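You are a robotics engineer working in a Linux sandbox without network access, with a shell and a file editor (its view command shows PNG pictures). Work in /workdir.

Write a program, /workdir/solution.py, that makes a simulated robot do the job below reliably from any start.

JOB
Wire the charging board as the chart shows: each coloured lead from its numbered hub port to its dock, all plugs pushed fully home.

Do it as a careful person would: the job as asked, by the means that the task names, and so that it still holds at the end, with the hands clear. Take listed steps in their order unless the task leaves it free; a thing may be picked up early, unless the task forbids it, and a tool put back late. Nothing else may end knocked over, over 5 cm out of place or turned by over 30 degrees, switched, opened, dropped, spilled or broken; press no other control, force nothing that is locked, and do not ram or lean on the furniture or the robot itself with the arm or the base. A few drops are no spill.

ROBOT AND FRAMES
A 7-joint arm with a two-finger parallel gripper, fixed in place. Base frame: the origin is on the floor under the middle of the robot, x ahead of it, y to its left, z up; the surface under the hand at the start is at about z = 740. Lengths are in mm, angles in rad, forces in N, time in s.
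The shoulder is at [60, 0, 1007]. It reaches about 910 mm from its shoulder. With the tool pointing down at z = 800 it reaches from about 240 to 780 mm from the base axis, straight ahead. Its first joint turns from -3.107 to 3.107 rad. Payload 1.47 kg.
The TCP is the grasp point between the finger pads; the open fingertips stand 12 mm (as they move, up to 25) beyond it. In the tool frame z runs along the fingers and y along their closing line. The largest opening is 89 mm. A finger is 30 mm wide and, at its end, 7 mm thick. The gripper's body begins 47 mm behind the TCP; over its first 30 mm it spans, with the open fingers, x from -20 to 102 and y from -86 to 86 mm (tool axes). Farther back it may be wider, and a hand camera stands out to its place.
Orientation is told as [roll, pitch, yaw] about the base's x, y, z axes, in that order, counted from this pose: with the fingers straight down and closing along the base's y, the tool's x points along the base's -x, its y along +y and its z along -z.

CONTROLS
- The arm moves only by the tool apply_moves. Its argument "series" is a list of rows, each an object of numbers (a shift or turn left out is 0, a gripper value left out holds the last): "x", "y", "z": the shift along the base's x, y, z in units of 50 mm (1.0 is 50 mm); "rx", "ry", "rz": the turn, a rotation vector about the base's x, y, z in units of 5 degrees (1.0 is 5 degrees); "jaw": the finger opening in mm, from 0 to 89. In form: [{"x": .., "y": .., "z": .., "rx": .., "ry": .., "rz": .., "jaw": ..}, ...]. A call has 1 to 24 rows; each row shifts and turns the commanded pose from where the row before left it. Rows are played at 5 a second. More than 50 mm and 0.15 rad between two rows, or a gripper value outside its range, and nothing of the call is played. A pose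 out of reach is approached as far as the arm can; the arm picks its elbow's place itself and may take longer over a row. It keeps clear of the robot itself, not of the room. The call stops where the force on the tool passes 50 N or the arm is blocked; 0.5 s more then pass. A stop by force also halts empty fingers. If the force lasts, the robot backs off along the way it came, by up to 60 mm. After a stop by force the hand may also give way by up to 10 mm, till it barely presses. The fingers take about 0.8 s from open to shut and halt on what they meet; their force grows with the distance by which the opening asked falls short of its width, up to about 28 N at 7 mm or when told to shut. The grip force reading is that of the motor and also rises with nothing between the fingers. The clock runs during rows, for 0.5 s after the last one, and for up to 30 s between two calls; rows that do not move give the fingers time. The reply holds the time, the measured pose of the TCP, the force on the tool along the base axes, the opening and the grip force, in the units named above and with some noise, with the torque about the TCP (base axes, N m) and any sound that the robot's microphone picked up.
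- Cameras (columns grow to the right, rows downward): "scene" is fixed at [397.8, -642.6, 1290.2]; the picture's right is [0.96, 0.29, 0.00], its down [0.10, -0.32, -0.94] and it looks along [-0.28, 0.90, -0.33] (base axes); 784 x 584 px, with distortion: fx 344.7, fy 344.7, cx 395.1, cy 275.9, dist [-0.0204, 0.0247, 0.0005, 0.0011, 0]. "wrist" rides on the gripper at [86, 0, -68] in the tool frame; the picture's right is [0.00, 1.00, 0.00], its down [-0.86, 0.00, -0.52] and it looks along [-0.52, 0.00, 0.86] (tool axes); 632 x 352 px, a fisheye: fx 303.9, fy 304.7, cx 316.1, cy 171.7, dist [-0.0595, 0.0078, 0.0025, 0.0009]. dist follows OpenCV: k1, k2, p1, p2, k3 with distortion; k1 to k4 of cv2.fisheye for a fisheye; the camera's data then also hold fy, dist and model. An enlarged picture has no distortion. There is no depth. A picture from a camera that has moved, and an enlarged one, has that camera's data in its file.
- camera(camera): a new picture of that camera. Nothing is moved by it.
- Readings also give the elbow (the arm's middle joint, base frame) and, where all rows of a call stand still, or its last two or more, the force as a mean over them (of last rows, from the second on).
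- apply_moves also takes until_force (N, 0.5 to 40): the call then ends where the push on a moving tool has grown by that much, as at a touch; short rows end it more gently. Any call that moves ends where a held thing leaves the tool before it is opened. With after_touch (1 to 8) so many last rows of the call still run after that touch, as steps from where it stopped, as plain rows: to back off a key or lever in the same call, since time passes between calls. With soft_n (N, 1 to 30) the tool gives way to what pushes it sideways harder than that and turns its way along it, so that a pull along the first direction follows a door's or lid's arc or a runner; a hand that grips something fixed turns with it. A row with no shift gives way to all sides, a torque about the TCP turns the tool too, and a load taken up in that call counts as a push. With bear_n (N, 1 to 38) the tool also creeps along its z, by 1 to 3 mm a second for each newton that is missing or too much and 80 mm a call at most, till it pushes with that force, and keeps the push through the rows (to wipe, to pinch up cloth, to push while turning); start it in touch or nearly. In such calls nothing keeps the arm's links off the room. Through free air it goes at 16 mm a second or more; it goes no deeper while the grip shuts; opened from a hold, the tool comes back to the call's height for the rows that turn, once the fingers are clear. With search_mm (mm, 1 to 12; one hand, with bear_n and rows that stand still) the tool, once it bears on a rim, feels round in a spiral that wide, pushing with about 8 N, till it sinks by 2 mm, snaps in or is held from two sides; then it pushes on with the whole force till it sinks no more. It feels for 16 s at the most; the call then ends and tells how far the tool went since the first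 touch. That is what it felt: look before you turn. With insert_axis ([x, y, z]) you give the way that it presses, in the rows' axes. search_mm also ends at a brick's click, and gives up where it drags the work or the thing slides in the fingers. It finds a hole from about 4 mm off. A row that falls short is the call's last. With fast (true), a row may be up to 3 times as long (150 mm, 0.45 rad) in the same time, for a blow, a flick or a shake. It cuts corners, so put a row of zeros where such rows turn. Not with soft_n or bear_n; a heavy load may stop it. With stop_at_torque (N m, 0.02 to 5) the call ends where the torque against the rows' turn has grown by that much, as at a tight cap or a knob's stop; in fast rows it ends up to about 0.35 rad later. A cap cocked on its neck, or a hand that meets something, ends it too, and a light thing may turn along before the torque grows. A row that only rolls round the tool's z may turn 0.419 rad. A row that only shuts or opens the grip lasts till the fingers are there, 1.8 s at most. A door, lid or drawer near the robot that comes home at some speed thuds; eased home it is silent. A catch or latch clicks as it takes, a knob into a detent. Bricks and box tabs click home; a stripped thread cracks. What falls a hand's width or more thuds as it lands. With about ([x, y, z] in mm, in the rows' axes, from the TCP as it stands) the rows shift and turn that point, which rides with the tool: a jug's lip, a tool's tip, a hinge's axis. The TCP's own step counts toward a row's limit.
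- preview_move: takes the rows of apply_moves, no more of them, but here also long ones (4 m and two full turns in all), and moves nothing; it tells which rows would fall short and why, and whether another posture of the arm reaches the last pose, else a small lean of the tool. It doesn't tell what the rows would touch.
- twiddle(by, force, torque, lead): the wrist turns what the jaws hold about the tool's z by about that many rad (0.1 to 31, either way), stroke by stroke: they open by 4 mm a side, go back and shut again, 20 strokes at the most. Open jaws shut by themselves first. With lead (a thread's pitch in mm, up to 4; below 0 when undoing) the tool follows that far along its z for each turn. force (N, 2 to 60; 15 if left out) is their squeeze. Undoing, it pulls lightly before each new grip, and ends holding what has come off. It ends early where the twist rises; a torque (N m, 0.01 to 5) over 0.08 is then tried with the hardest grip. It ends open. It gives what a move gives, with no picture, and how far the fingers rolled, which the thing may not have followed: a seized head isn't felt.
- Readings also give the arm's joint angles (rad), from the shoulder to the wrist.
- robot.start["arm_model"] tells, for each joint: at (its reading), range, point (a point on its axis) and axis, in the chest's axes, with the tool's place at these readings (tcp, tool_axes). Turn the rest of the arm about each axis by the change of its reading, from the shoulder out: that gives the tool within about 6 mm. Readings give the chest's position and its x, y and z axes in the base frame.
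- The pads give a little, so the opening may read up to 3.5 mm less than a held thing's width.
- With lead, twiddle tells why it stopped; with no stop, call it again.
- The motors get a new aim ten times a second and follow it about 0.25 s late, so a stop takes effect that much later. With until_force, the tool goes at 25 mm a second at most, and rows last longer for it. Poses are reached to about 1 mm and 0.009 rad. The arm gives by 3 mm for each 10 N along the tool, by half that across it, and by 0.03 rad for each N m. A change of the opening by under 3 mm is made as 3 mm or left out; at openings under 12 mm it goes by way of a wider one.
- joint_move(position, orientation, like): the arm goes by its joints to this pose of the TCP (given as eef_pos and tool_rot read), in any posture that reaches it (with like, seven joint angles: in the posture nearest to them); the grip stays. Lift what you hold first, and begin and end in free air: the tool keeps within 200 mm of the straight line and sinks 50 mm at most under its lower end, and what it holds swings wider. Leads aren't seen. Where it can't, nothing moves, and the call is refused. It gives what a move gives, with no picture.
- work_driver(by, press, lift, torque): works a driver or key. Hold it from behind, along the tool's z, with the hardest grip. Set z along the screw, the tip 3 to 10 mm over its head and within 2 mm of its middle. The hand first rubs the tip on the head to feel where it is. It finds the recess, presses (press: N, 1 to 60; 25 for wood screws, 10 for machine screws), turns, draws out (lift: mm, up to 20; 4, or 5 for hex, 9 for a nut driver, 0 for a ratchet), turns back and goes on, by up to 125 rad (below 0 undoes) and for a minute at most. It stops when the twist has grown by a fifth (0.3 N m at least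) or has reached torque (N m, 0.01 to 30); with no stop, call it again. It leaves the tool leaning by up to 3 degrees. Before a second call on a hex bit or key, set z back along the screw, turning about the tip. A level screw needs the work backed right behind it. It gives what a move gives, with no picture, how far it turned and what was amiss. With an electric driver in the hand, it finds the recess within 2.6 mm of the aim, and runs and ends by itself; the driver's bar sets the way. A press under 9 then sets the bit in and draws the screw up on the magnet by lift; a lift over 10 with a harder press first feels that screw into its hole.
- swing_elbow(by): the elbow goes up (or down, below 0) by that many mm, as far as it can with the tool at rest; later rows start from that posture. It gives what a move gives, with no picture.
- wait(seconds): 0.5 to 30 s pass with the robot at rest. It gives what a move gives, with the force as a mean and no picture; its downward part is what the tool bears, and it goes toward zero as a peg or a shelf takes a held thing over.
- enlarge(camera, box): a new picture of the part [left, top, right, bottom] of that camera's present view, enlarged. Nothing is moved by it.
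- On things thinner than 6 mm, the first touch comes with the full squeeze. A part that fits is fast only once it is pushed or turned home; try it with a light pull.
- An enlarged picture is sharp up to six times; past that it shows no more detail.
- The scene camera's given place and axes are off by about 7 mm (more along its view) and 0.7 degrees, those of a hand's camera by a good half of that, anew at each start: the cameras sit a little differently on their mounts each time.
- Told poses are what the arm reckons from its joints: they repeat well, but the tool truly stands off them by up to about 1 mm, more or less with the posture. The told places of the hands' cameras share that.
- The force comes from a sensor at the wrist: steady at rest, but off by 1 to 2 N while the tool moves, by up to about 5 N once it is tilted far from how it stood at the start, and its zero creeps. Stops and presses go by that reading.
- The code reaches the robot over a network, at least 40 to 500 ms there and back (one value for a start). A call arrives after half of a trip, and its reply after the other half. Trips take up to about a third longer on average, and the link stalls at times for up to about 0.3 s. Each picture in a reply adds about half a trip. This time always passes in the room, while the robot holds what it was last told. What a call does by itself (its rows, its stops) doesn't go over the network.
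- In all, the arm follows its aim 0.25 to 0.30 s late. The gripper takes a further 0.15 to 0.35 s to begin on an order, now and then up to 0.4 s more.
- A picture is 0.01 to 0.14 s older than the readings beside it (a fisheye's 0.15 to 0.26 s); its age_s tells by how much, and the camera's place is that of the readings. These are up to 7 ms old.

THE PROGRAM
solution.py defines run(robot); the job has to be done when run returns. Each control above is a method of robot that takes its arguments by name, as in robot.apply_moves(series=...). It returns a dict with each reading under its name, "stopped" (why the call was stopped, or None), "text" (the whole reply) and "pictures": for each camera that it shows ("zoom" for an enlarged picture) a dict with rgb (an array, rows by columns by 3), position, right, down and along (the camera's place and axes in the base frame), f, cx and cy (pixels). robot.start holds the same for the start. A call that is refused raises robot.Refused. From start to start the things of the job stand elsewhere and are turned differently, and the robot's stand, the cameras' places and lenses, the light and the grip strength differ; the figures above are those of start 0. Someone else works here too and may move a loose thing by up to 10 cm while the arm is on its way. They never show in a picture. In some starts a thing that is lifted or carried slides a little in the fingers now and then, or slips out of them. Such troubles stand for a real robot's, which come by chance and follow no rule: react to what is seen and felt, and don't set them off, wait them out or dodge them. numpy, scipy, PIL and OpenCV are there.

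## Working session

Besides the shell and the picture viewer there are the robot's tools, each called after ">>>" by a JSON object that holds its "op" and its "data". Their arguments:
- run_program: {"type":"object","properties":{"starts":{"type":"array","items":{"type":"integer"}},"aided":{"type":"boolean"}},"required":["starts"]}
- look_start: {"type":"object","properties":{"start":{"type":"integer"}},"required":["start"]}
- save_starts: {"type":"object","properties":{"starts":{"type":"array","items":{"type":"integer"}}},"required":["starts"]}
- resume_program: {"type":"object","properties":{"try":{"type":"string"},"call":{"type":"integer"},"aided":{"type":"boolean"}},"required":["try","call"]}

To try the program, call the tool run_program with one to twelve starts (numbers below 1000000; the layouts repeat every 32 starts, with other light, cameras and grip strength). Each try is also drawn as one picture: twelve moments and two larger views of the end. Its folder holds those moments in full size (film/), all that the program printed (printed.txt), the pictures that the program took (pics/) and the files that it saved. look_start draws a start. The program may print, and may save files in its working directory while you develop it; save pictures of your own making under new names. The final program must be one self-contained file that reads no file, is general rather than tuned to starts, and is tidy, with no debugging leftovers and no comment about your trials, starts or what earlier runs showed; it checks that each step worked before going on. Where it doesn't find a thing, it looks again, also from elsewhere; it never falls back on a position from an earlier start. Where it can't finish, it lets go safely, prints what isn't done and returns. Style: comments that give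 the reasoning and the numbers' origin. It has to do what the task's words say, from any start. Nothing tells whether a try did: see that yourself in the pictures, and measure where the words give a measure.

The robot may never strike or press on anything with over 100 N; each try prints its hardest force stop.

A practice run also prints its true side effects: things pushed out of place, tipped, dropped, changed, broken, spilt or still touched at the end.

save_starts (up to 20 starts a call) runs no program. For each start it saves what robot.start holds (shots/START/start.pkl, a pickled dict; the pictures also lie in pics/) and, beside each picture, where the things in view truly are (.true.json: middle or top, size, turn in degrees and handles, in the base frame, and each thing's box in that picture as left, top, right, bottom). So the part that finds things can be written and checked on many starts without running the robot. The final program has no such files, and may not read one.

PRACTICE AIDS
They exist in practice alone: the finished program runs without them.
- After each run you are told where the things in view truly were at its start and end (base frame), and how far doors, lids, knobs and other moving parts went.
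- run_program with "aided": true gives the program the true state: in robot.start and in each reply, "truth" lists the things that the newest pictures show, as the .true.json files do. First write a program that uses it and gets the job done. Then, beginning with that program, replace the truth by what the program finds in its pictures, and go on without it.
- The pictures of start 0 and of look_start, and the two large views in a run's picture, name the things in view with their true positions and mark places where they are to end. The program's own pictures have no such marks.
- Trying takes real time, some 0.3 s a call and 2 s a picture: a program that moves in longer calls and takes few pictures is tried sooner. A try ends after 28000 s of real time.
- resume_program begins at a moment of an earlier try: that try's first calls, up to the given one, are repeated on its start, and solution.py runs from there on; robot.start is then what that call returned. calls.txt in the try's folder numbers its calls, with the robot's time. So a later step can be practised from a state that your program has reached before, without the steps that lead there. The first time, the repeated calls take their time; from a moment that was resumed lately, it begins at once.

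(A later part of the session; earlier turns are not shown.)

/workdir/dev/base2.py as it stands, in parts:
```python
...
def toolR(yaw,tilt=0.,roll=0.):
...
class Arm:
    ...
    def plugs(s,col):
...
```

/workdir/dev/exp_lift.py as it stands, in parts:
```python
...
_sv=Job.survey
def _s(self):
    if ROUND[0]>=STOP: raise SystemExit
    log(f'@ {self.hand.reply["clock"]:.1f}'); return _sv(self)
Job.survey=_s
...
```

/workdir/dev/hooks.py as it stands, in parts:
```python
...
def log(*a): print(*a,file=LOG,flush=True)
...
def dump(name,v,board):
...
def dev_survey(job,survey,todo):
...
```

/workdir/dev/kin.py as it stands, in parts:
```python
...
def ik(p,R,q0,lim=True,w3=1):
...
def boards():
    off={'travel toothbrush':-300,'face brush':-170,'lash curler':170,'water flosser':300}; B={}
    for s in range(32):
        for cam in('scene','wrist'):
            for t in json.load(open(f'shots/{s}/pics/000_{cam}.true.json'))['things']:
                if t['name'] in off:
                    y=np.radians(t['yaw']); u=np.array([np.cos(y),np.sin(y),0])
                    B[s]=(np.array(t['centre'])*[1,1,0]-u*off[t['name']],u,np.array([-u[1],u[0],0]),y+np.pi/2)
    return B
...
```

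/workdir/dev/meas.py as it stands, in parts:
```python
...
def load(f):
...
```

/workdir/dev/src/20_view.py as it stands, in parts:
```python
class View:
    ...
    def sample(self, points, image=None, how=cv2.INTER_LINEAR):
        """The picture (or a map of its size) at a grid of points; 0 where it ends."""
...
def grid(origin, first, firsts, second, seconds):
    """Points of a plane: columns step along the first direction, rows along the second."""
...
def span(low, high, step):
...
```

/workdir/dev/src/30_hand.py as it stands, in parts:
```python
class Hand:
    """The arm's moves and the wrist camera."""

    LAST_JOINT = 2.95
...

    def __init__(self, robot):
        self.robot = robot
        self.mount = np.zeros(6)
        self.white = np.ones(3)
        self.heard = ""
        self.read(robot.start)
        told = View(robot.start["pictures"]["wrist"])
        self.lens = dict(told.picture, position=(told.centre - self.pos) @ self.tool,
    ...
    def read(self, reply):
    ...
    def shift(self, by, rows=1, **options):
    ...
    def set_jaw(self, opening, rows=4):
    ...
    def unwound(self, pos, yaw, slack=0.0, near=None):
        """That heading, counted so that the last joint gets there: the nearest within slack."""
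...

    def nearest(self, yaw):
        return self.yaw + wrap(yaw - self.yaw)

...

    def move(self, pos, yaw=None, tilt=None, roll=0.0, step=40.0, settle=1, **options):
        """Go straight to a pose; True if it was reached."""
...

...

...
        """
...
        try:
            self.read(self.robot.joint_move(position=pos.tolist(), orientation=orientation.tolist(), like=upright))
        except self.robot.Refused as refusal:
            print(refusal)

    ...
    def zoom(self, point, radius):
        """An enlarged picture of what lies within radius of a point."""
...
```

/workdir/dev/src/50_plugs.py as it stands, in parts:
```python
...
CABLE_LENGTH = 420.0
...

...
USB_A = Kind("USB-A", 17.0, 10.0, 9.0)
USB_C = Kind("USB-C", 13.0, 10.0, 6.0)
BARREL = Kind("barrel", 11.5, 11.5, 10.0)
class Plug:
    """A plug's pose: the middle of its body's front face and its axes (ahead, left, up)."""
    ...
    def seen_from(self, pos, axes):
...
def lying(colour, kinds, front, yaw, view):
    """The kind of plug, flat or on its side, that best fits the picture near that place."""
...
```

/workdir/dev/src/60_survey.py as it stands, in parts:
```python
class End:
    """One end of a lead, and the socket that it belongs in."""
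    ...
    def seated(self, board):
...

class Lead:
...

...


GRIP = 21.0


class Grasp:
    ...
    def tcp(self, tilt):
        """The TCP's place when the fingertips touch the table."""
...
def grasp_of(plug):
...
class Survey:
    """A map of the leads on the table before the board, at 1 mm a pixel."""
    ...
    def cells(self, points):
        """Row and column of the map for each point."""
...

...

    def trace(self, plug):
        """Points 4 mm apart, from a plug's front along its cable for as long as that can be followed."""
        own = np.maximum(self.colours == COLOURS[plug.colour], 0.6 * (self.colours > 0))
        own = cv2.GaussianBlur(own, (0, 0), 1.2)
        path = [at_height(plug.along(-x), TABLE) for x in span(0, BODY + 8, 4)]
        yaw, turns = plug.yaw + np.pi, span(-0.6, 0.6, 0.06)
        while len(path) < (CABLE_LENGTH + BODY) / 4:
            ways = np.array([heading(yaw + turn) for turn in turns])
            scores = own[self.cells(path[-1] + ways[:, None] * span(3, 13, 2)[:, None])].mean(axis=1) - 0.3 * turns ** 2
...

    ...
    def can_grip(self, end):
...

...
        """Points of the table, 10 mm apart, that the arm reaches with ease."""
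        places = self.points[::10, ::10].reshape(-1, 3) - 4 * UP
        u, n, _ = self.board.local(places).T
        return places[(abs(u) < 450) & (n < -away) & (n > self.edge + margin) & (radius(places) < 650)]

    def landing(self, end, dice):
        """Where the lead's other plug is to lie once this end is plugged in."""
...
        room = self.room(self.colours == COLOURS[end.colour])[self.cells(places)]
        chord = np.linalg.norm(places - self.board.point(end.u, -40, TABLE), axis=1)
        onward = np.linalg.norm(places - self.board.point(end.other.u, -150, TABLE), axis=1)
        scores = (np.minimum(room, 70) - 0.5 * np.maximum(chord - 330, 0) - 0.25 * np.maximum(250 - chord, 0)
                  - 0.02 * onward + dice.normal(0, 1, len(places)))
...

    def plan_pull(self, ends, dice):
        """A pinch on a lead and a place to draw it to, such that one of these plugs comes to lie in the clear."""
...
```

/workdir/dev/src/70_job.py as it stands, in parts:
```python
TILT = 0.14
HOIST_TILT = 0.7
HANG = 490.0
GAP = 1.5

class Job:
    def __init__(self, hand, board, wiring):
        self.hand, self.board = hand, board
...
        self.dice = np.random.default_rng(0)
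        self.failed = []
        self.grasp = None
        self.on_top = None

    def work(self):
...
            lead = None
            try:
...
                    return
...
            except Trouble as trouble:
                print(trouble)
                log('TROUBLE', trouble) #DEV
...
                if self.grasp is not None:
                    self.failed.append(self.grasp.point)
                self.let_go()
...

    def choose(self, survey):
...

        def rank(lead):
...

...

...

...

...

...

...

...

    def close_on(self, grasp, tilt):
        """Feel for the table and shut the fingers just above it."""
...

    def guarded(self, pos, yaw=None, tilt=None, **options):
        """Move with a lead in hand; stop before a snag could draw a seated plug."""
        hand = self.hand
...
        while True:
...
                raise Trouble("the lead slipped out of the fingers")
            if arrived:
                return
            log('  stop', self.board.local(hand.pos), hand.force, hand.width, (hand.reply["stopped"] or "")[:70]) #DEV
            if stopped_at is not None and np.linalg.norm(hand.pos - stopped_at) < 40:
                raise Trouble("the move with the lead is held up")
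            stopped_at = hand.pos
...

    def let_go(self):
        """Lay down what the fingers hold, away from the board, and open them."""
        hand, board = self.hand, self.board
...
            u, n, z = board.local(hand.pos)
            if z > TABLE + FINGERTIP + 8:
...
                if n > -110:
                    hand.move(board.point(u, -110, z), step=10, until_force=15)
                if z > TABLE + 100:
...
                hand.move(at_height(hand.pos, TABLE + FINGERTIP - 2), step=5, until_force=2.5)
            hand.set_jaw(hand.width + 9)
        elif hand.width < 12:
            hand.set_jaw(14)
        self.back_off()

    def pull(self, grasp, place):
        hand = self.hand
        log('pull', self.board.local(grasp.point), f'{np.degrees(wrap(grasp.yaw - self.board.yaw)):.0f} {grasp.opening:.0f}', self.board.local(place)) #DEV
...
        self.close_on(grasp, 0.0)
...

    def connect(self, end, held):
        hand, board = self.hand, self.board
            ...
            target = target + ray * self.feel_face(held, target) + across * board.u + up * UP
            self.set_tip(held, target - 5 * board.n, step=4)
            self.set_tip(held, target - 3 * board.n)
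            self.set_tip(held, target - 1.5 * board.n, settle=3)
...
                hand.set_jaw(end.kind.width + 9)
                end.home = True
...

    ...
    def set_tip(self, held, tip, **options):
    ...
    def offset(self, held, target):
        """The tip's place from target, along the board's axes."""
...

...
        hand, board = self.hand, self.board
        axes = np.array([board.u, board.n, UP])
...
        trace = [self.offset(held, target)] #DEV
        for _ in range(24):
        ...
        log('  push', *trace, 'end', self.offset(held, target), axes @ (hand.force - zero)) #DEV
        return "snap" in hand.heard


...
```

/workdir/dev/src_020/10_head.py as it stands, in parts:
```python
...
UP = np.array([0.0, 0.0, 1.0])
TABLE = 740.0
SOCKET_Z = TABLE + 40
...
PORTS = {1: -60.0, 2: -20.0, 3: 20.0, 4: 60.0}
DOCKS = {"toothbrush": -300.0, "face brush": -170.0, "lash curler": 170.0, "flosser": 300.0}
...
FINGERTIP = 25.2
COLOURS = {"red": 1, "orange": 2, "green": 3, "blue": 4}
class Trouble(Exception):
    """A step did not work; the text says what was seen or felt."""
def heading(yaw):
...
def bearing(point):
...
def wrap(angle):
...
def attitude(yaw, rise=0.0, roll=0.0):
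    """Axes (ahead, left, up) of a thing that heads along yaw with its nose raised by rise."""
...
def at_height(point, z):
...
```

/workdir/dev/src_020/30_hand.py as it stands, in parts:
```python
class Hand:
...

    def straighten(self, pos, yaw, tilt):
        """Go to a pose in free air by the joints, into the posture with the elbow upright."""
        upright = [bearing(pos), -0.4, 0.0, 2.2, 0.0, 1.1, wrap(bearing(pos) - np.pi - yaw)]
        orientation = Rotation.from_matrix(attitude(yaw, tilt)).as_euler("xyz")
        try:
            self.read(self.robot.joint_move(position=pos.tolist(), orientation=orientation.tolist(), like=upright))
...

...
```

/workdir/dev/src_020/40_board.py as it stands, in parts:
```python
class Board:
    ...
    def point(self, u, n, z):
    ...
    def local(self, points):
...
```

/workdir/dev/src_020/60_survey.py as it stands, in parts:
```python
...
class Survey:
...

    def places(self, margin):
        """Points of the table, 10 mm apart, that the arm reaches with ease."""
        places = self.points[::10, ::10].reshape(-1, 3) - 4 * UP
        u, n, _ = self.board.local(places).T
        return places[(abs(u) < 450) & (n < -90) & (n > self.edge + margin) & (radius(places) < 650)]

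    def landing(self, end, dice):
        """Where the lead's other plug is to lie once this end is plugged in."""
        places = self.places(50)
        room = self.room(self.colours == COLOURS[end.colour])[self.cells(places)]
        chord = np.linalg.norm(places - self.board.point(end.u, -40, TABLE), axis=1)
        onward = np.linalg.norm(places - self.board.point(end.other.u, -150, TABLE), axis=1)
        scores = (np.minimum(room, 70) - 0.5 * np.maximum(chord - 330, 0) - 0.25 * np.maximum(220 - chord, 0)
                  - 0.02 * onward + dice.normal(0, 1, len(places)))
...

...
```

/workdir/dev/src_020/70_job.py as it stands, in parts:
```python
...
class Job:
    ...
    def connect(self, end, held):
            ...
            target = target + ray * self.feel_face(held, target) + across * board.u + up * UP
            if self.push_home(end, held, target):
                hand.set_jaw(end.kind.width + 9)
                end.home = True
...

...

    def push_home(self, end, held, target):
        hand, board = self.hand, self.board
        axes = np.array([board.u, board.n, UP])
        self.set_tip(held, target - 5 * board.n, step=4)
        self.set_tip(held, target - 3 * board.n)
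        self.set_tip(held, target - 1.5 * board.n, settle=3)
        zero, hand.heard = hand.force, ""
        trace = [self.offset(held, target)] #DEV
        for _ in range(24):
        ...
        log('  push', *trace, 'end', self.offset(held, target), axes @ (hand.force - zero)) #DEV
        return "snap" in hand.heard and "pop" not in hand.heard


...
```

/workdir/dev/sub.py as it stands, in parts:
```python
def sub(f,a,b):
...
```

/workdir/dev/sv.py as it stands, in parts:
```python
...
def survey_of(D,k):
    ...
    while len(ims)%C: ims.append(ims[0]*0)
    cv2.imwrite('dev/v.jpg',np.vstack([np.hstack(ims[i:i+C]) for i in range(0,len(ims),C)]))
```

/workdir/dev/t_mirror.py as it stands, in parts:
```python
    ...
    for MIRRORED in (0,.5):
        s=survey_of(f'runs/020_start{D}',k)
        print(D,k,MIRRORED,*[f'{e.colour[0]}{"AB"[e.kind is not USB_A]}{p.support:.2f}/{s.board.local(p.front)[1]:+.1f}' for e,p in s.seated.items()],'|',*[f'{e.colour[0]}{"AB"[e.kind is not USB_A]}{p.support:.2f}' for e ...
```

```bash
cd /workdir; python3 - <<'EOF'
exec(open('dev/sub.py').read())
import re
sub('50_plugs.py','MIRRORED = 0.45','MIRRORED = 0.5')
sub('30_hand.py','''    def straighten(self, pos, yaw, tilt):
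        """Go to a pose in free air by the joints, into the posture with the elbow upright."""
        upright = [bearing(pos), -0.4, 0.0, 2.2, 0.0, 1.1, wrap(bearing(pos) - np.pi - yaw)]
        orientation = Rotation.from_matrix(attitude(yaw, tilt)).as_euler("xyz")
''','''    def swing(self, pos, yaw, tilt):
        """Go through free air by the joints, into the posture with the elbow upright.

        The heading is reached as far as the last joint keeps a margin.
        """
        inward = bearing(pos) - np.pi
        last = np.clip(inward - yaw, -self.EASY_TURN, self.EASY_TURN)
        upright = [bearing(pos), 0.0, 0.0, 2.1, 0.0, 1.0, last]
        orientation = Rotation.from_matrix(attitude(inward - last, tilt)).as_euler("xyz")
''')
sub('30_hand.py','''    LAST_JOINT = 2.95
''','''    LAST_JOINT = 2.95
    EASY_TURN = 2.75
''')
sub('30_hand.py','''    def nearest(self, yaw):
        return self.yaw + wrap(yaw - self.yaw)
''','''    def nearest(self, yaw):
        return self.yaw + wrap(yaw - self.yaw)

    def carried(self, pos):
        """The heading at another place that leaves the last joint as it is."""
        return self.yaw + bearing(pos) - bearing(self.pos)
''')
# survey
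sub('60_survey.py','''    def trace(self, plug):''','''    def lies_under(self, colour, other):
        """Whether the other lead crosses over this one, which then shows in pieces that end at it."""
        own = (self.colours == COLOURS[colour]).astype(np.uint8)
        _, pieces, stats, _ = cv2.connectedComponentsWithStats(own)
        beside = cv2.dilate((self.colours == COLOURS[other]).astype(np.uint8), np.ones((7, 7), np.uint8))
        return np.sum(stats[np.unique(pieces[own & beside > 0]), cv2.CC_STAT_AREA] > 30) > 1

    def trace(self, plug):''')
sub('60_survey.py','''    def places(self, margin):
        """Points of the table, 10 mm apart, that the arm reaches with ease."""''','''    def places(self, margin, away=90):
        """Points of the table, 10 mm apart, that the arm reaches with ease."""''')
sub('60_survey.py','(n < -90) & (n > self.edge + margin)','(n < -away) & (n > self.edge + margin)')
sub('60_survey.py','''        places = self.places(50)
''','''        places = self.places(70, 125)
''')
sub('60_survey.py','''- 0.25 * np.maximum(220 - chord, 0)''','''- 0.25 * np.maximum(250 - chord, 0)''')
sub('60_survey.py','''GRIP = 21.0
''','''class Lead:
    """A lead's two ends, hub end first, and how the work on it has gone."""

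    def __init__(self, port, colour, dock):
        self.colour = colour
        self.ends = (End(colour, USB_A, PORTS[port], f"port {port}"),
                     End(colour, USB_C if abs(DOCKS[dock]) < 200 else BARREL, DOCKS[dock], f"the {dock}"))
        self.ends[0].other, self.ends[1].other = self.ends[::-1]
        self.steps = self.troubles = 0


GRIP = 21.0
''')
s=open('dev/src/70_job.py').read()
a=s.index('class Job:'); b=s.index('    def close_on(')
s=s[:a]+'''class Job:
    def __init__(self, hand, board, wiring):
        self.hand, self.board = hand, board
        self.leads = [Lead(port, colour, dock) for port, (colour, dock) in wiring.items()]
        self.ends = [end for lead in self.leads for end in lead.ends]
        self.dice = np.random.default_rng(0)
        self.failed = []
        self.grasp = None
        self.on_top = None

    def work(self):
        aside = np.zeros(3)
        for _ in range(80):
            lead = None
            try:
                survey = self.survey(aside)
                lead = self.choose(survey)
                dev_survey(self, survey, [lead.colour] if lead else []) #DEV
                if lead is None:
                    return
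                lead.steps += 1
                self.advance(lead, survey)
                aside = np.zeros(3)
            except Trouble as trouble:
                print(trouble)
                log('TROUBLE', trouble) #DEV
                if lead is not None:
                    lead.troubles += 1
                if self.grasp is not None:
                    self.failed.append(self.grasp.point)
                self.let_go()
                aside = self.dice.uniform(-1, 1, 3) * [40, 20, 20]

    def choose(self, survey):
        """The lead to go on with, or None."""
        loose = [lead for lead in self.leads if not any(end in survey.seated for end in lead.ends)]

        def rank(lead):
            covered = lead in loose and any(survey.lies_under(lead.colour, other.colour) for other in loose if other is not lead)
            nearness = [self.board.local(survey.plugs[end].middle)[1] for end in lead.ends if end in survey.plugs]
            return not covered, -(lead.steps // 8), lead not in loose, lead.steps > 0, max(nearness, default=-400)

        return max((lead for lead in self.leads if lead.steps < 20 and not all(end.home for end in lead.ends)),
                   key=rank, default=None)

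    def advance(self, lead, survey):
        """Take the next step with a lead."""
        for end in lead.ends:
            if end in survey.seated and not end.home:
                return self.press_again(end, survey.seated[end])
        loose = [end for end in lead.ends if end not in survey.seated]
        free = [end for end in loose[::-1 if lead.troubles % 2 else 1] if survey.can_grip(end)]
        if not free:
            return self.pull(*survey.plan_pull(loose, self.dice))
        end = min(free, key=lambda end: survey.plugs[end].on_side)
        plug = self.examine(end, survey.plugs[end])
        if plug.on_side:
            return self.tip_over(plug)
        held = self.pick(plug)
        if len(loose) == 1 or self.on_top is lead:
            self.carry(end)
        else:
            self.hoist(end, survey)
            self.on_top = lead
        self.connect(end, held)

    def survey(self, aside):
        hand, board = self.hand, self.board
        self.grasp = None
        self.back_off()
        u = board.local(hand.pos)[0]
        hand.move(board.point(np.clip(u, -270, 270), -180, TABLE + 340), settle=0)
        views = {}
        for station in sorted(Survey.STATIONS, reverse=bool(u > 0)):
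            lookout = board.point(*(aside + [station, -180, TABLE + 340]))
            yaw = hand.unwound(lookout, board.yaw + np.pi)
            if not views:
                hand.swing(lookout, yaw, -0.31)
            if not hand.move(lookout, yaw, -0.31, jaw=89, settle=2):
                raise Trouble("the arm does not get to its lookout")
            views[station] = hand.zoom(board.point(station, -150, TABLE), 230)
        survey = Survey([views[u] for u in Survey.STATIONS], board, self.ends, self.failed)
        for end in self.ends:
            plug = survey.seated.get(end)
            end.home = end.home and plug is not None and board.local(plug.front)[1] > -GAP and abs(wrap(plug.yaw - board.yaw)) < 0.13
        return survey

    def back_off(self):
        """Straight up from among the leads, then away from the things on the board."""
        hand = self.hand
        u, n, z = self.board.local(hand.pos)
        if z < TABLE + 95:
            hand.move(at_height(hand.pos, TABLE + 95), step=12, settle=0)
        if n > -130:
            hand.move(self.board.point(u, -140, max(z, TABLE + 130)), settle=0)

    def upright(self):
        """Get out of an awkward posture, if there is room for it."""
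        hand = self.hand
        _, n, z = self.board.local(hand.pos)
        if z > TABLE + 150 and n < -110 or z > TABLE + 330:
            hand.swing(hand.pos, hand.yaw, hand.tilt)

    def socket_yaw(self, end):
        return self.hand.unwound(self.board.socket(end.u), self.board.yaw)

    def hover(self, grasp, tilt, height=70):
        hand = self.hand
        self.grasp = grasp
        above = grasp.tcp(tilt) + height * UP
        yaw = hand.unwound(above, grasp.yaw)
        u, n, _ = self.board.local(above)
        high = self.board.point(np.clip(u, -350, 350), min(n, -170), TABLE + 260)
        hand.swing(high, yaw + bearing(high) - bearing(above), tilt)
        if not hand.move(above, yaw, tilt, jaw=grasp.opening, step=25, settle=2):
            raise Trouble("the arm does not get over the lead")

'''+s[b:]
a=s.index('    def guarded('); b=s.index('    def connect(')
s=s[:a]+'''    def guarded(self, pos, yaw=None, tilt=None, **options):
        """Move with a lead in hand; stop before a snag could draw a seated plug."""
        hand = self.hand
        width, stopped_at = hand.width, None
        while True:
            arrived = hand.move(pos, yaw, tilt, step=20, until_force=4, **options)
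            if hand.width < max(width / 2, 1.5):
                raise Trouble("the lead slipped out of the fingers")
            if arrived:
                return
            log('  stop', self.board.local(hand.pos), hand.force, hand.width, (hand.reply["stopped"] or "")[:70]) #DEV
            if stopped_at is not None and np.linalg.norm(hand.pos - stopped_at) < 40:
                raise Trouble("the move with the lead is held up")
            stopped_at = hand.pos
            if not hand.reply["stopped"]:
                self.upright()

    def let_go(self):
        """Lay down what the fingers hold, away from the board, and open them."""
        hand, board = self.hand, self.board
        if 1.5 < hand.width < 21 and hand.reply["finger_force"] > 5:
            u, n, z = board.local(hand.pos)
            if z > TABLE + FINGERTIP + 8:
                self.upright()
                if n > -110:
                    hand.move(board.point(u, -110, z), step=10, until_force=15)
                if z > TABLE + 100:
                    along = np.sign(u) * max(z - TABLE - 250, 0)
                    low = board.point(u - along, np.clip(n, -170, -110), TABLE + 80)
                    hand.move(low, hand.carried(low), TILT, step=20, until_force=15)
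                hand.move(at_height(hand.pos, TABLE + FINGERTIP - 2), step=5, until_force=2.5)
            hand.set_jaw(hand.width + 9)
        elif hand.width < 12:
            hand.set_jaw(14)
        self.back_off()

    def pull(self, grasp, place):
        hand = self.hand
        log('pull', self.board.local(grasp.point), f'{np.degrees(wrap(grasp.yaw - self.board.yaw)):.0f} {grasp.opening:.0f}', self.board.local(place)) #DEV
        self.hover(grasp, 0.0)
        self.close_on(grasp, 0.0)
        self.guarded(hand.pos + 25 * UP)
        self.guarded(place + (FINGERTIP + 35) * UP, hand.carried(place))
        self.let_go()

    def examine(self, end, plug):
        """Hover over a plug and find its pose anew from close by."""
        hand = self.hand
        log('connect', end) #DEV
        self.hover(grasp_of(plug), TILT)
        view = hand.zoom(plug.middle, 40)
        dump('h', view, self.board) #DEV
        before = plug #DEV
        plug = lying(end.colour, [end.kind, end.other.kind], plug.front, plug.yaw, view)
        log('  hover', plug.kind.name, f'{plug.support:.2f}', self.board.local(plug.middle), plug.middle - before.middle, np.degrees([plug.rise, plug.roll])) #DEV
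        if plug.support < 0.6 or plug.kind is not end.kind:
            raise Trouble(f"the {end} is not where it was seen")
        return plug

    def tip_over(self, plug):
        """Roll a plug that lies on its narrow side past its balance, and let it fall flat."""
        hand, board = self.hand, self.board
        self.close_on(grasp_of(plug), 0.0)
        self.guarded(hand.pos + 18 * UP)
        u, n, z = board.local(hand.pos)
        tips = board.point(u, min(n, -140), z - FINGERTIP)
        self.guarded(tips + FINGERTIP * UP)
        roll = self.dice.choice([-0.8, 0.8])
        log('  tip over', roll) #DEV
        self.guarded(tips + attitude(hand.yaw, 0, roll)[:, 2] * FINGERTIP, roll=roll)
        hand.set_jaw(hand.width + 14)
        hand.move(hand.pos + 50 * hand.axes[:, 2], roll=roll, step=10)
        self.failed.append(self.grasp.point)

    def pick(self, plug):
        """Grip a plug by its body and lift it; returns its pose in the hand."""
        hand = self.hand
        self.close_on(grasp_of(plug), TILT)
        held = self.gripped(plug)
        self.guarded(hand.pos + 40 * UP)
        return held

    def hoist(self, end, survey):
        """Lift the lead till it hangs free, and lay it down on top of the others on the way to the socket."""
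        hand, board = self.hand, self.board
        side = np.sign(bearing(board.socket(end.u)) - np.pi - self.socket_yaw(end))

        def over(spot, height):
            yaw = bearing(spot) - np.pi - side * hand.EASY_TURN
            return spot + 40 * heading(yaw) + height * UP, yaw

        places = survey.places(80, 165)
        start = places[np.linalg.norm(places - hand.pos, axis=1).argmin()]
        self.guarded(start + 250 * UP, hand.carried(start))
        hand.swing(*over(start, 250), 0.3)
        self.guarded(*over(start, HANG + 55), HOIST_TILT)
        landing = survey.landing(end, self.dice)
        yaw = over(landing, 0)[1]
        ahead = heading(yaw + np.clip(wrap(board.yaw - yaw), -0.45, 0.45))
        self.guarded(*over(landing - 30 * ahead, HANG + 55), HOIST_TILT)
        self.guarded(*over(landing - 30 * ahead, HANG), HOIST_TILT)
        self.guarded(*over(landing + 70 * ahead, HANG - 70), HOIST_TILT)
        lane = board.point(end.u, -190, TABLE)
        height = HANG - 70 - np.linalg.norm(landing + 70 * ahead - lane)
        self.guarded(*over(lane, max(height, 150)), 0.3)

    def carry(self, end):
        """Take a plug over the other leads to the front of its socket, with slack in its own."""
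        hand, board = self.hand, self.board
        u, n, _ = board.local(hand.pos)
        u, n = np.array([u - end.other.u, n + 40]) * min(1, 300 / np.hypot(u - end.other.u, n + 40)) + [end.other.u, -40]
        for place in (board.point(u, min(n, -140), TABLE + 200), board.point(end.u, -140, TABLE + 170)):
            self.guarded(place, hand.carried(place))
        hand.swing(hand.pos, self.socket_yaw(end), TILT)

    def gripped(self, plug):
        hand = self.hand
        if abs(hand.width - plug.kind.width) > 0.8:
            raise Trouble(f"the grip on the {plug.colour} plug reads {hand.width} mm")
        held = plug.seen_from(hand.pos, hand.axes)
        return Plug(plug.colour, plug.kind, held.front * [1, 0, 1], attitude(0, held.rise))

    def press_again(self, end, plug):
        """Take hold of a plug that is in its socket, but askew or not fully home, and push it in straight."""
        hand = self.hand
        log('press again', end, self.board.local(plug.front)) #DEV
        grasp, height = grasp_of(plug), SOCKET_Z - TABLE - 5
        grasp.yaw = self.board.yaw
        self.hover(grasp, TILT, height + 40)
        if not hand.move(grasp.tcp(TILT) + height * UP, step=5, settle=3, until_force=4):
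            raise Trouble(f"the fingers do not get round the {end}")
        zero = hand.force
        hand.set_jaw(0, 5)
        held = self.gripped(plug)
        socket = self.board.socket(end.u)
        hand.shift(-self.offset(held, socket)[0] * self.board.u, 3, settle=1)
        self.push(end, held, socket, zero)
        hand.set_jaw(end.kind.width + 9)
        end.home = True

'''+s[b:]
open('dev/src/70_job.py','w').write(s)
sub('70_job.py','''            if self.push_home(end, held, target):
''','''            self.set_tip(held, target - 5 * board.n, step=4)
            self.set_tip(held, target - 3 * board.n)
            self.set_tip(held, target - 1.5 * board.n, settle=3)
            if self.push(end, held, target, hand.force):
''')
sub('70_job.py','''    def push_home(self, end, held, target):
        hand, board = self.hand, self.board
        axes = np.array([board.u, board.n, UP])
        self.set_tip(held, target - 5 * board.n, step=4)
        self.set_tip(held, target - 3 * board.n)
        self.set_tip(held, target - 1.5 * board.n, settle=3)
        zero, hand.heard = hand.force, ""
''','''    def push(self, end, held, target, zero):
        hand, board = self.hand, self.board
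        axes = np.array([board.u, board.n, UP])
        hand.heard = ""
''')
sub('70_job.py','''        return "snap" in hand.heard and "pop" not in hand.heard''','''        return "snap" in hand.heard''')
EOF
sed -i 's/def _s(self):/def _s(self,aside):/; s/return _sv(self)/return _sv(self,aside)/' dev/hooks.py
cat >> dev/hooks.py <<'EOF'

_sw=Hand.swing
def _w2(self,pos,yaw,tilt):
    q0=np.round(self.reply['joint angles'],1); t=self.reply['clock']; w=self.width; _sw(self,pos,yaw,tilt)
    if np.linalg.norm(self.pos-pos)>4 or self.reply['stopped'] or abs(q0[2])>1 or abs(self.reply['joint angles'][2])>.4: log('  SWING',self.pos-pos,q0,np.round(self.reply['joint angles'],1),f"{self.reply['clock']-t:.1f}",self.reply['stopped'])
Hand.swing=_w2
EOF
cat > dev/t_under.py <<'EOF'
exec(open("dev/sv.py").read().split("\nif __name__")[0])
Survey.spot=lambda *a:[]
def ends_of(D,k): return []
for D,k in [(f'020_start{s}',k) for s,k in ((1,1),(1,3),(1,5),(3,1),(3,2),(3,3),(3,7),(6,1),(6,2),(6,4),(7,1),(7,3),(7,7),(7,9),(13,1),(13,2),(13,4),(20,1),(20,2),(20,4))]:
    s=survey_of('runs/'+D,k); print(D,k,[f'{a}<{b}' for a in COLOURS for b in COLOURS if a!=b and s.lies_under(a,b)])
EOF
python3 dev/t_under.py; cat > dev/t_reach2.py <<'EOF'
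exec(open('dev/kin.py').read().split("\nif __name__")[0])
for r,z,t in ((690,1285,.7),(760,1160,.7),(790,1160,.7),(330,1285,.7),(300,1000,0),(260,1000,0),(700,1000,0),(660,1000,.14),(400,890,.3)):
    az=.7; p=np.array([60+r*np.cos(az),r*np.sin(az),z]); q,e=ik(p,toolR(az+.39,t),np.array([az,.3,0,2,0,1,2.75]))
    print(r,z,t,q.round(2),round(e,1))
print(rng)
EOF
python3 dev/t_reach2.py
```

```text
020_start1 1 []
020_start1 3 ['blue<red']
020_start1 5 ['red<orange', 'red<blue', 'blue<red']
020_start3 1 ['orange<green']
020_start3 2 ['orange<green', 'blue<red']
020_start3 3 ['orange<green', 'blue<red']
020_start3 7 ['red<blue', 'green<orange', 'blue<red']
020_start6 1 ['orange<green', 'green<orange']
020_start6 2 ['orange<green', 'green<orange', 'blue<red']
020_start6 4 ['red<orange', 'blue<red', 'blue<orange']
020_start7 1 []
020_start7 3 ['blue<red']
020_start7 7 ['green<orange', 'blue<red', 'blue<orange']
020_start7 9 ['orange<blue', 'green<blue']
020_start13 1 []
020_start13 2 ['blue<red']
020_start13 4 ['green<orange']
020_start20 1 ['green<orange', 'blue<red']
020_start20 2 ['blue<red']
020_start20 4 ['orange<blue', 'green<orange', 'green<blue', 'blue<green']
690 1285 0.7 [0.6  0.53 0.   0.67 0.32 1.32 2.67] 0.0
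760 1160 0.7 [0.62 0.63 0.   0.89 0.35 1.01 2.58] 0.0
790 1160 0.7 [0.55 0.93 0.34 0.4  0.   1.17 2.71] 3.1
330 1285 0.7 [ 0.42 -0.79 -0.    2.03  0.42  1.34  2.49] 0.0
300 1000 0 [ 0.7  -0.61 -0.    2.49 -0.    1.26  2.75] 0.0
260 1000 0 [ 0.7  -0.77 -0.    2.59 -0.    1.33  2.75] 0.0
700 1000 0 [ 0.7   1.03  0.    0.4  -0.    1.68  2.75] 8.1
660 1000 0.14 [0.68 0.57 0.   1.2  0.06 1.25 2.72] 0.0
400 890 0.3 [ 0.67 -0.28  0.    2.66  0.26  0.5   2.51] 0.0
[[-3.05433  3.05433]
 [-2.02458  2.05949]
 [-3.05433  3.05433]
 [-0.05236  3.15905]
 [-3.05433  3.05433]
 [-1.65806  3.10669]
 [-3.05433  3.05433]]
```

```bash
cd /workdir; cat > dev/t_under2.py <<'EOF'
exec(open("dev/sv.py").read().split("\nif __name__")[0])
Survey.spot=lambda *a:[]
def ends_of(D,k): return []
ims=[]
for D,k,u,n in (('6',1,-275,-185),('3',1,-190,-150),('20',1,-300,-80),('20',4,-130,-170)):
    s=survey_of('runs/020_start'+D,k); G=grid(s.board.point(u,n,744),s.board.u,span(-65,65,1/3),s.board.n,span(-50,50,1/3)[::-1])
    a=s.views[0].sample(G)[:,:,::-1]; c=s.colours[s.cells(G)]; pal=np.array([[90,90,90],[0,0,255],[0,160,255],[0,200,0],[255,80,0]],np.uint8)
    ims.append(np.vstack([a,pal[c]]))
cv2.imwrite('dev/v.jpg',np.hstack(ims))
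EOF
python3 dev/t_under2.py
```

```text
(no output)
```

View /workdir/dev/v.jpg

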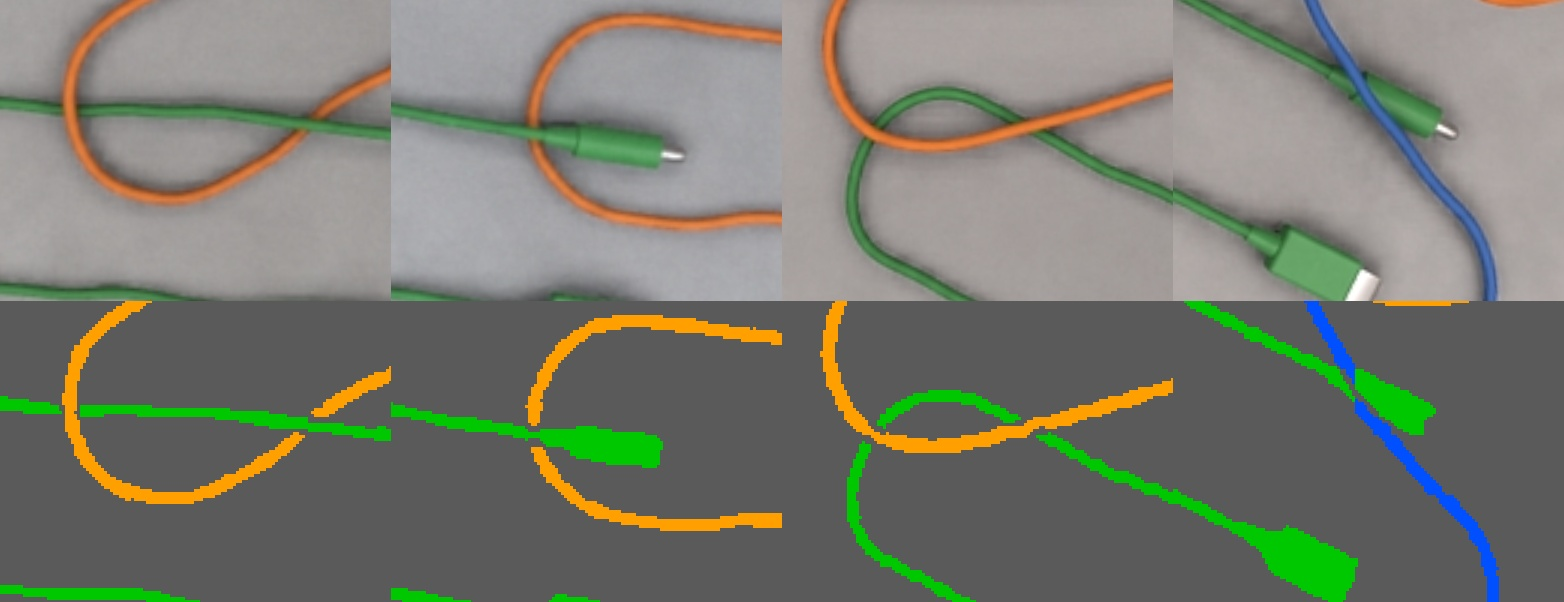

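```bash
cd /workdir; ls runs/020_start6/ | head -20; ls runs/020_start6/film; awk '$0 ~ / (29[0-9]|3[0-9][0-9])\.[0-9] s/' runs/020_start6/calls.txt | cut -c1-200 | head -50; python3 -c "
import json;print(json.dumps(json.load(open('shots/6/pics/000_scene.true.json'))['things'][:3]))"
```

```text
01h0.pkl
01home.pk
01s0.pkl
01s1.pkl
01v0.pkl
01v1.pkl
01v2.pkl
02h0.pkl
02home.pk
02s0.pkl
02v0.pkl
02v1.pkl
02v2.pkl
03h0.pkl
03home.pk
03s0.pkl
03v0.pkl
03v1.pkl
03v2.pkl
04h0.pkl
00_0s.png
01_42s.png
02_90s.png
03_153s.png
04_214s.png
05_300s.png
06_437s.png
07_630s.png
08_871s.png
09_1017s.png
10_1188s.png
11_1321s.png
131 291.3 s apply_moves
132 291.5 s enlarge
133 299.5 s apply_moves
134 301.5 s apply_moves
135 301.8 s enlarge
136 303.2 s apply_moves
137 305.9 s apply_moves
138 308.0 s apply_moves
139 309.2 s apply_moves
140 311.4 s apply_moves
141 313.9 s apply_moves
142 322.2 s apply_moves
143 334.6 s apply_moves
144 350.4 s apply_moves
145 353.2 s apply_moves
146 370.1 s apply_moves
147 375.5 s apply_moves
148 378.0 s apply_moves
149 380.0 s apply_moves
150 381.6 s apply_moves
151 381.9 s enlarge
152 383.6 s apply_moves
153 385.2 s apply_moves
154 388.4 s apply_moves
155 389.8 s apply_moves
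156 391.0 s apply_moves
157 392.4 s apply_moves
158 393.5 s apply_moves
159 395.1 s apply_moves
160 396.3 s apply_moves
161 397.4 s apply_moves
162 398.6 s apply_moves
163 399.8 s apply_moves
[{"name": "blue lead", "centre": [440.0, 139.0, 743.0], "corners": [[414.0, 248.0, 745.0], [362.0, 219.0, 745.0], [463.0, 52.0, 742.0], [498.0, 70.0, 742.0]], "top_z": 745.0, "box": [448, 289, 496, 333]}, {"name": "blue plug", "centre": [351.0, 238.0, 745.0], "size": [17.0, 10.0, 47.0], "yaw": 29.0, "tilt": 90, "foot_top_z": [740.0, 750.0], "box": [442, 284, 450, 292]}, {"name": "blue plug", "centre": [405.0, 266.0, 745.0], "size": [13.0, 10.0, 44.0], "yaw": 29.0, "tilt": 90, "foot_top_z": [740.0, 750.0], "box": [459, 282, 467, 290]}]
```

View /workdir/runs/020_start6/film.png

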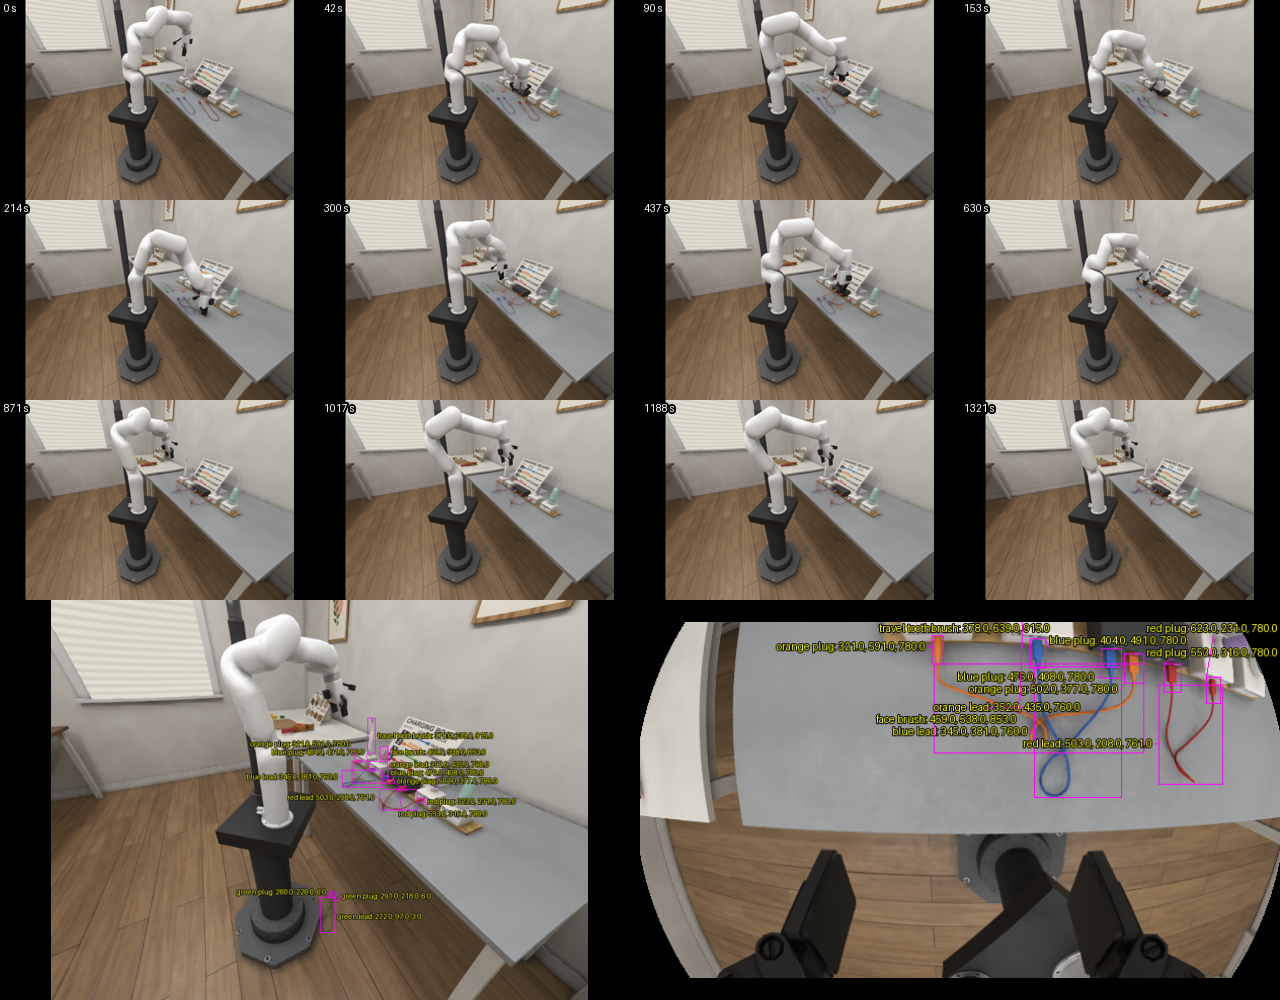

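```bash
cd /workdir; cat > dev/t_lay.py <<'EOF'
exec(open('dev/kin.py').read().split("\nif __name__")[0])
import cv2
ims=[]; col=dict(red=(0,0,255),orange=(0,160,255),green=(0,200,0),blue=(255,80,0))
for s,(c,u,n,yaw) in boards().items():
    im=np.full((125,390,3),200,np.uint8); T={}
    px=lambda p:(int(195+(np.array(p)-c)@u/2.6),int(5-(np.array(p)-c)@n/2.6))
    for cam in('scene','wrist'):
        for t in json.load(open(f'shots/{s}/pics/000_{cam}.true.json'))['things']:
            T[t['name'],tuple(t['centre'])]=t
    for t in T.values():
        k=t['name'].split()
        if k[-1]=='lead': cv2.polylines(im,[np.array([px(p) for p in np.array(t['corners'])[[1,2,3,0]]])],False,col[k[0]],1,cv2.LINE_AA)
        if k[-1]=='plug': cv2.circle(im,px(t['centre']),4 if t['size'][0]>15 else 2,col[k[0]],-1)
    cv2.line(im,px(c-378*u),px(c+378*u),(0,0,0)); cv2.line(im,px(c-500*u-278*n),px(c+500*u-278*n),(90,90,90)); cv2.putText(im,str(s),(3,22),0,.5,(0,0,0)); ims.append(im)
cv2.imwrite('dev/v.jpg',np.vstack([np.hstack(ims[i:i+4]) for i in range(0,32,4)]))
EOF
python3 dev/t_lay.py
```

```text
Traceback (most recent call last):
  File "/workdir/dev/t_lay.py", line 15, in <module>
    cv2.imwrite('dev/v.jpg',np.vstack([np.hstack(ims[i:i+4]) for i in range(0,32,4)]))
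                            ~~~~~~~~~^^^^^^^^^^^^^^^^^^^^^^^^^^^^^^^^^^^^^^^^^^^^^^^^
ValueError: all the input array dimensions except for the concatenation axis must match exactly, but along dimension 1, the array at index 0 has size 1560 and the array at index 7 has size 390
```

View /workdir/dev/v.jpg

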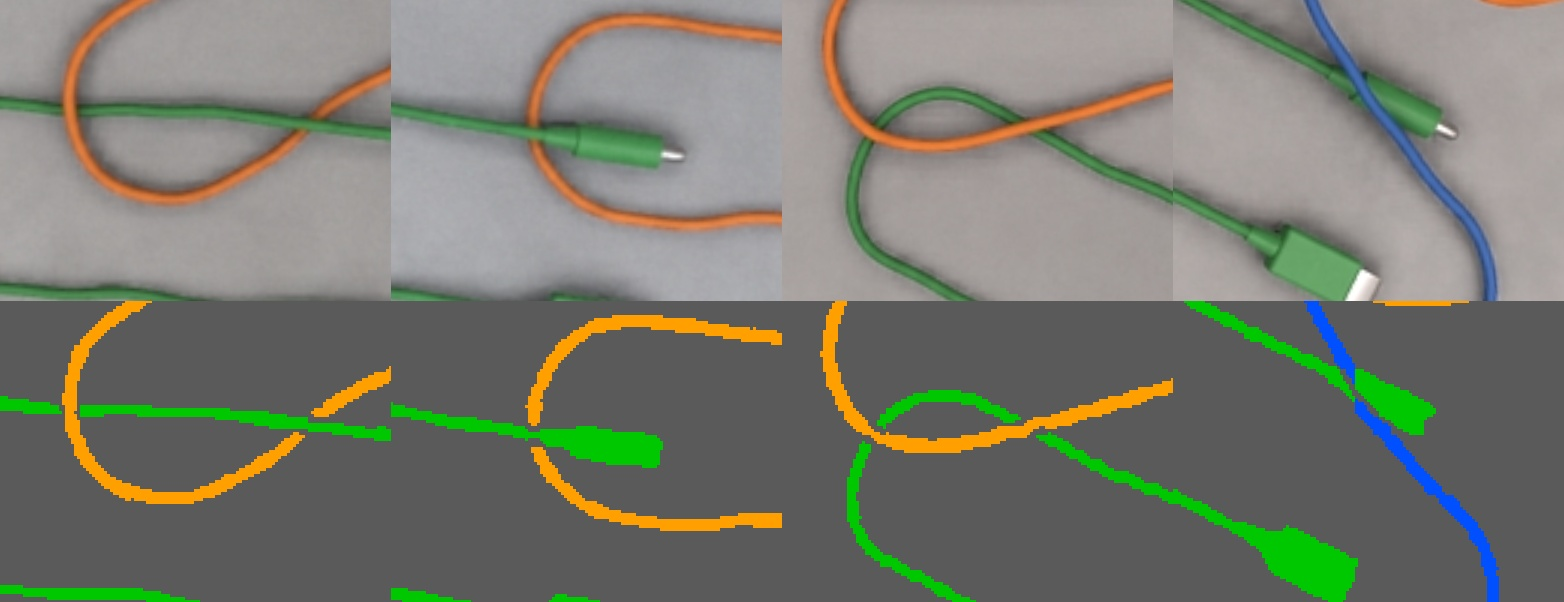

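```bash
cd /workdir; sed -i 's/^cv2.imwrite/while len(ims)<32: ims.append(ims[0]*0)\ncv2.imwrite/' dev/t_lay.py; python3 dev/t_lay.py
```

```text
(no output)
```

View /workdir/dev/v.jpg

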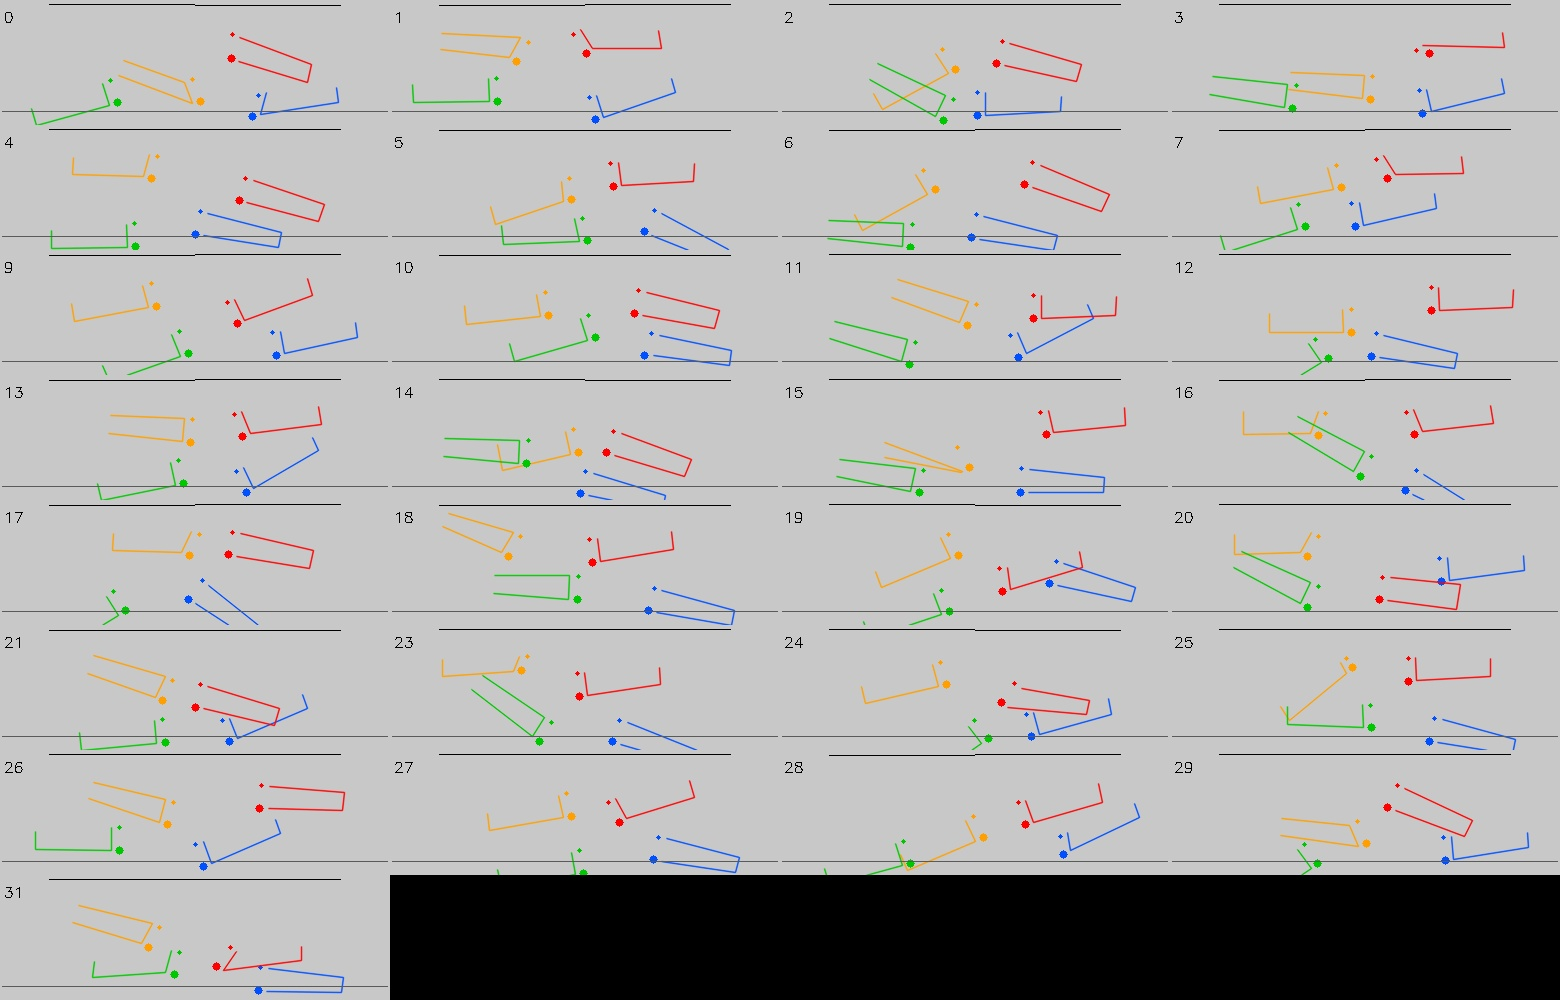

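```bash
cd /workdir; python3 - <<'EOF'
exec(open('dev/sub.py').read())
s=open('dev/src/60_survey.py').read()
a=s.index('    def lies_under('); b=s.index('    def trace(')
s=s[:a]+'''    def beside(self, colour, other):
        """The cells of one lead that adjoin the other."""
        near = cv2.dilate((self.colours == COLOURS[other]).astype(np.uint8), np.ones((7, 7), np.uint8))
        return (self.colours == COLOURS[colour]) & (near > 0)

    def lies_under(self, colour, other):
        """Whether the other lead crosses over this one, which then shows in pieces that end at it."""
        _, pieces, stats, _ = cv2.connectedComponentsWithStats((self.colours == COLOURS[colour]).astype(np.uint8))
        return np.sum(stats[np.unique(pieces[self.beside(colour, other)]), cv2.CC_STAT_AREA] > 30) > 1

'''+s[b:]
s+='''
    def plan_drag(self, lead, other, dice):
        """A grasp on a plug, and a place so far off that its whole lead comes out from under the other."""
        ends = [end for end in lead.ends if self.can_grip(end)]
        if not ends:
            return self.plan_pull(lead.ends, dice)
        places = self.places(70, 120)
        crossing = self.points[self.beside(lead.colour, other.colour)].mean(axis=0)
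        room = self.room(self.colours == COLOURS[lead.colour])[self.cells(places)]
        scores = np.minimum(room, 45) + 0.3 * np.minimum(np.linalg.norm(places - crossing, axis=1), 500)
        return grasp_of(self.plugs[ends[0]]), places[(scores + dice.normal(0, 1, len(places))).argmax()]
'''
open('dev/src/60_survey.py','w').write(s)
s=open('dev/src/70_job.py').read()
a=s.index('    def choose('); b=s.index('    def advance(')
s=s[:a]+'''    def lying_on(self, lead, survey):
        """The leads that lie across this one, where neither is held by a socket."""
        loose = [other for other in self.leads if not any(end in survey.seated for end in other.ends)]
        return [other for other in loose if lead in loose and other is not lead and survey.lies_under(lead.colour, other.colour)]

    def choose(self, survey):
        """The lead to go on with, or None."""
        over = {lead: self.lying_on(lead, survey) for lead in self.leads}

        def rank(lead):
            begun = any(end in survey.seated for end in lead.ends)
            woven = any(lead in over[other] for other in over[lead])
            nearness = [self.board.local(survey.plugs[end].middle)[1] for end in lead.ends if end in survey.plugs]
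            return (-(lead.steps // 8), begun, woven, woven and any(map(survey.can_grip, lead.ends)),
                    not over[lead], lead.steps > 0, max(nearness, default=-400))

        return max((lead for lead in self.leads if lead.steps < 20 and not all(end.home for end in lead.ends)),
                   key=rank, default=None)

'''+s[b:]
open('dev/src/70_job.py','w').write(s)
sub('70_job.py','''        loose = [end for end in lead.ends if end not in survey.seated]
        free =''','''        for other in self.lying_on(lead, survey):
            log('drag from under', other.colour) #DEV
            return self.pull(*survey.plan_drag(lead, other, self.dice))
        loose = [end for end in lead.ends if end not in survey.seated]
        free =''')
sub('70_job.py','''        self.guarded(hand.pos + 25 * UP)
        self.guarded(place + (FINGERTIP + 35) * UP, hand.carried(place))
''','''        lift = 25 + np.linalg.norm(place - grasp.point) / 15
        self.guarded(hand.pos + lift * UP)
        self.guarded(at_height(place, hand.pos[2]), hand.carried(place))
''')
EOF
sh dev/build.sh
```

```text
(no output)
```

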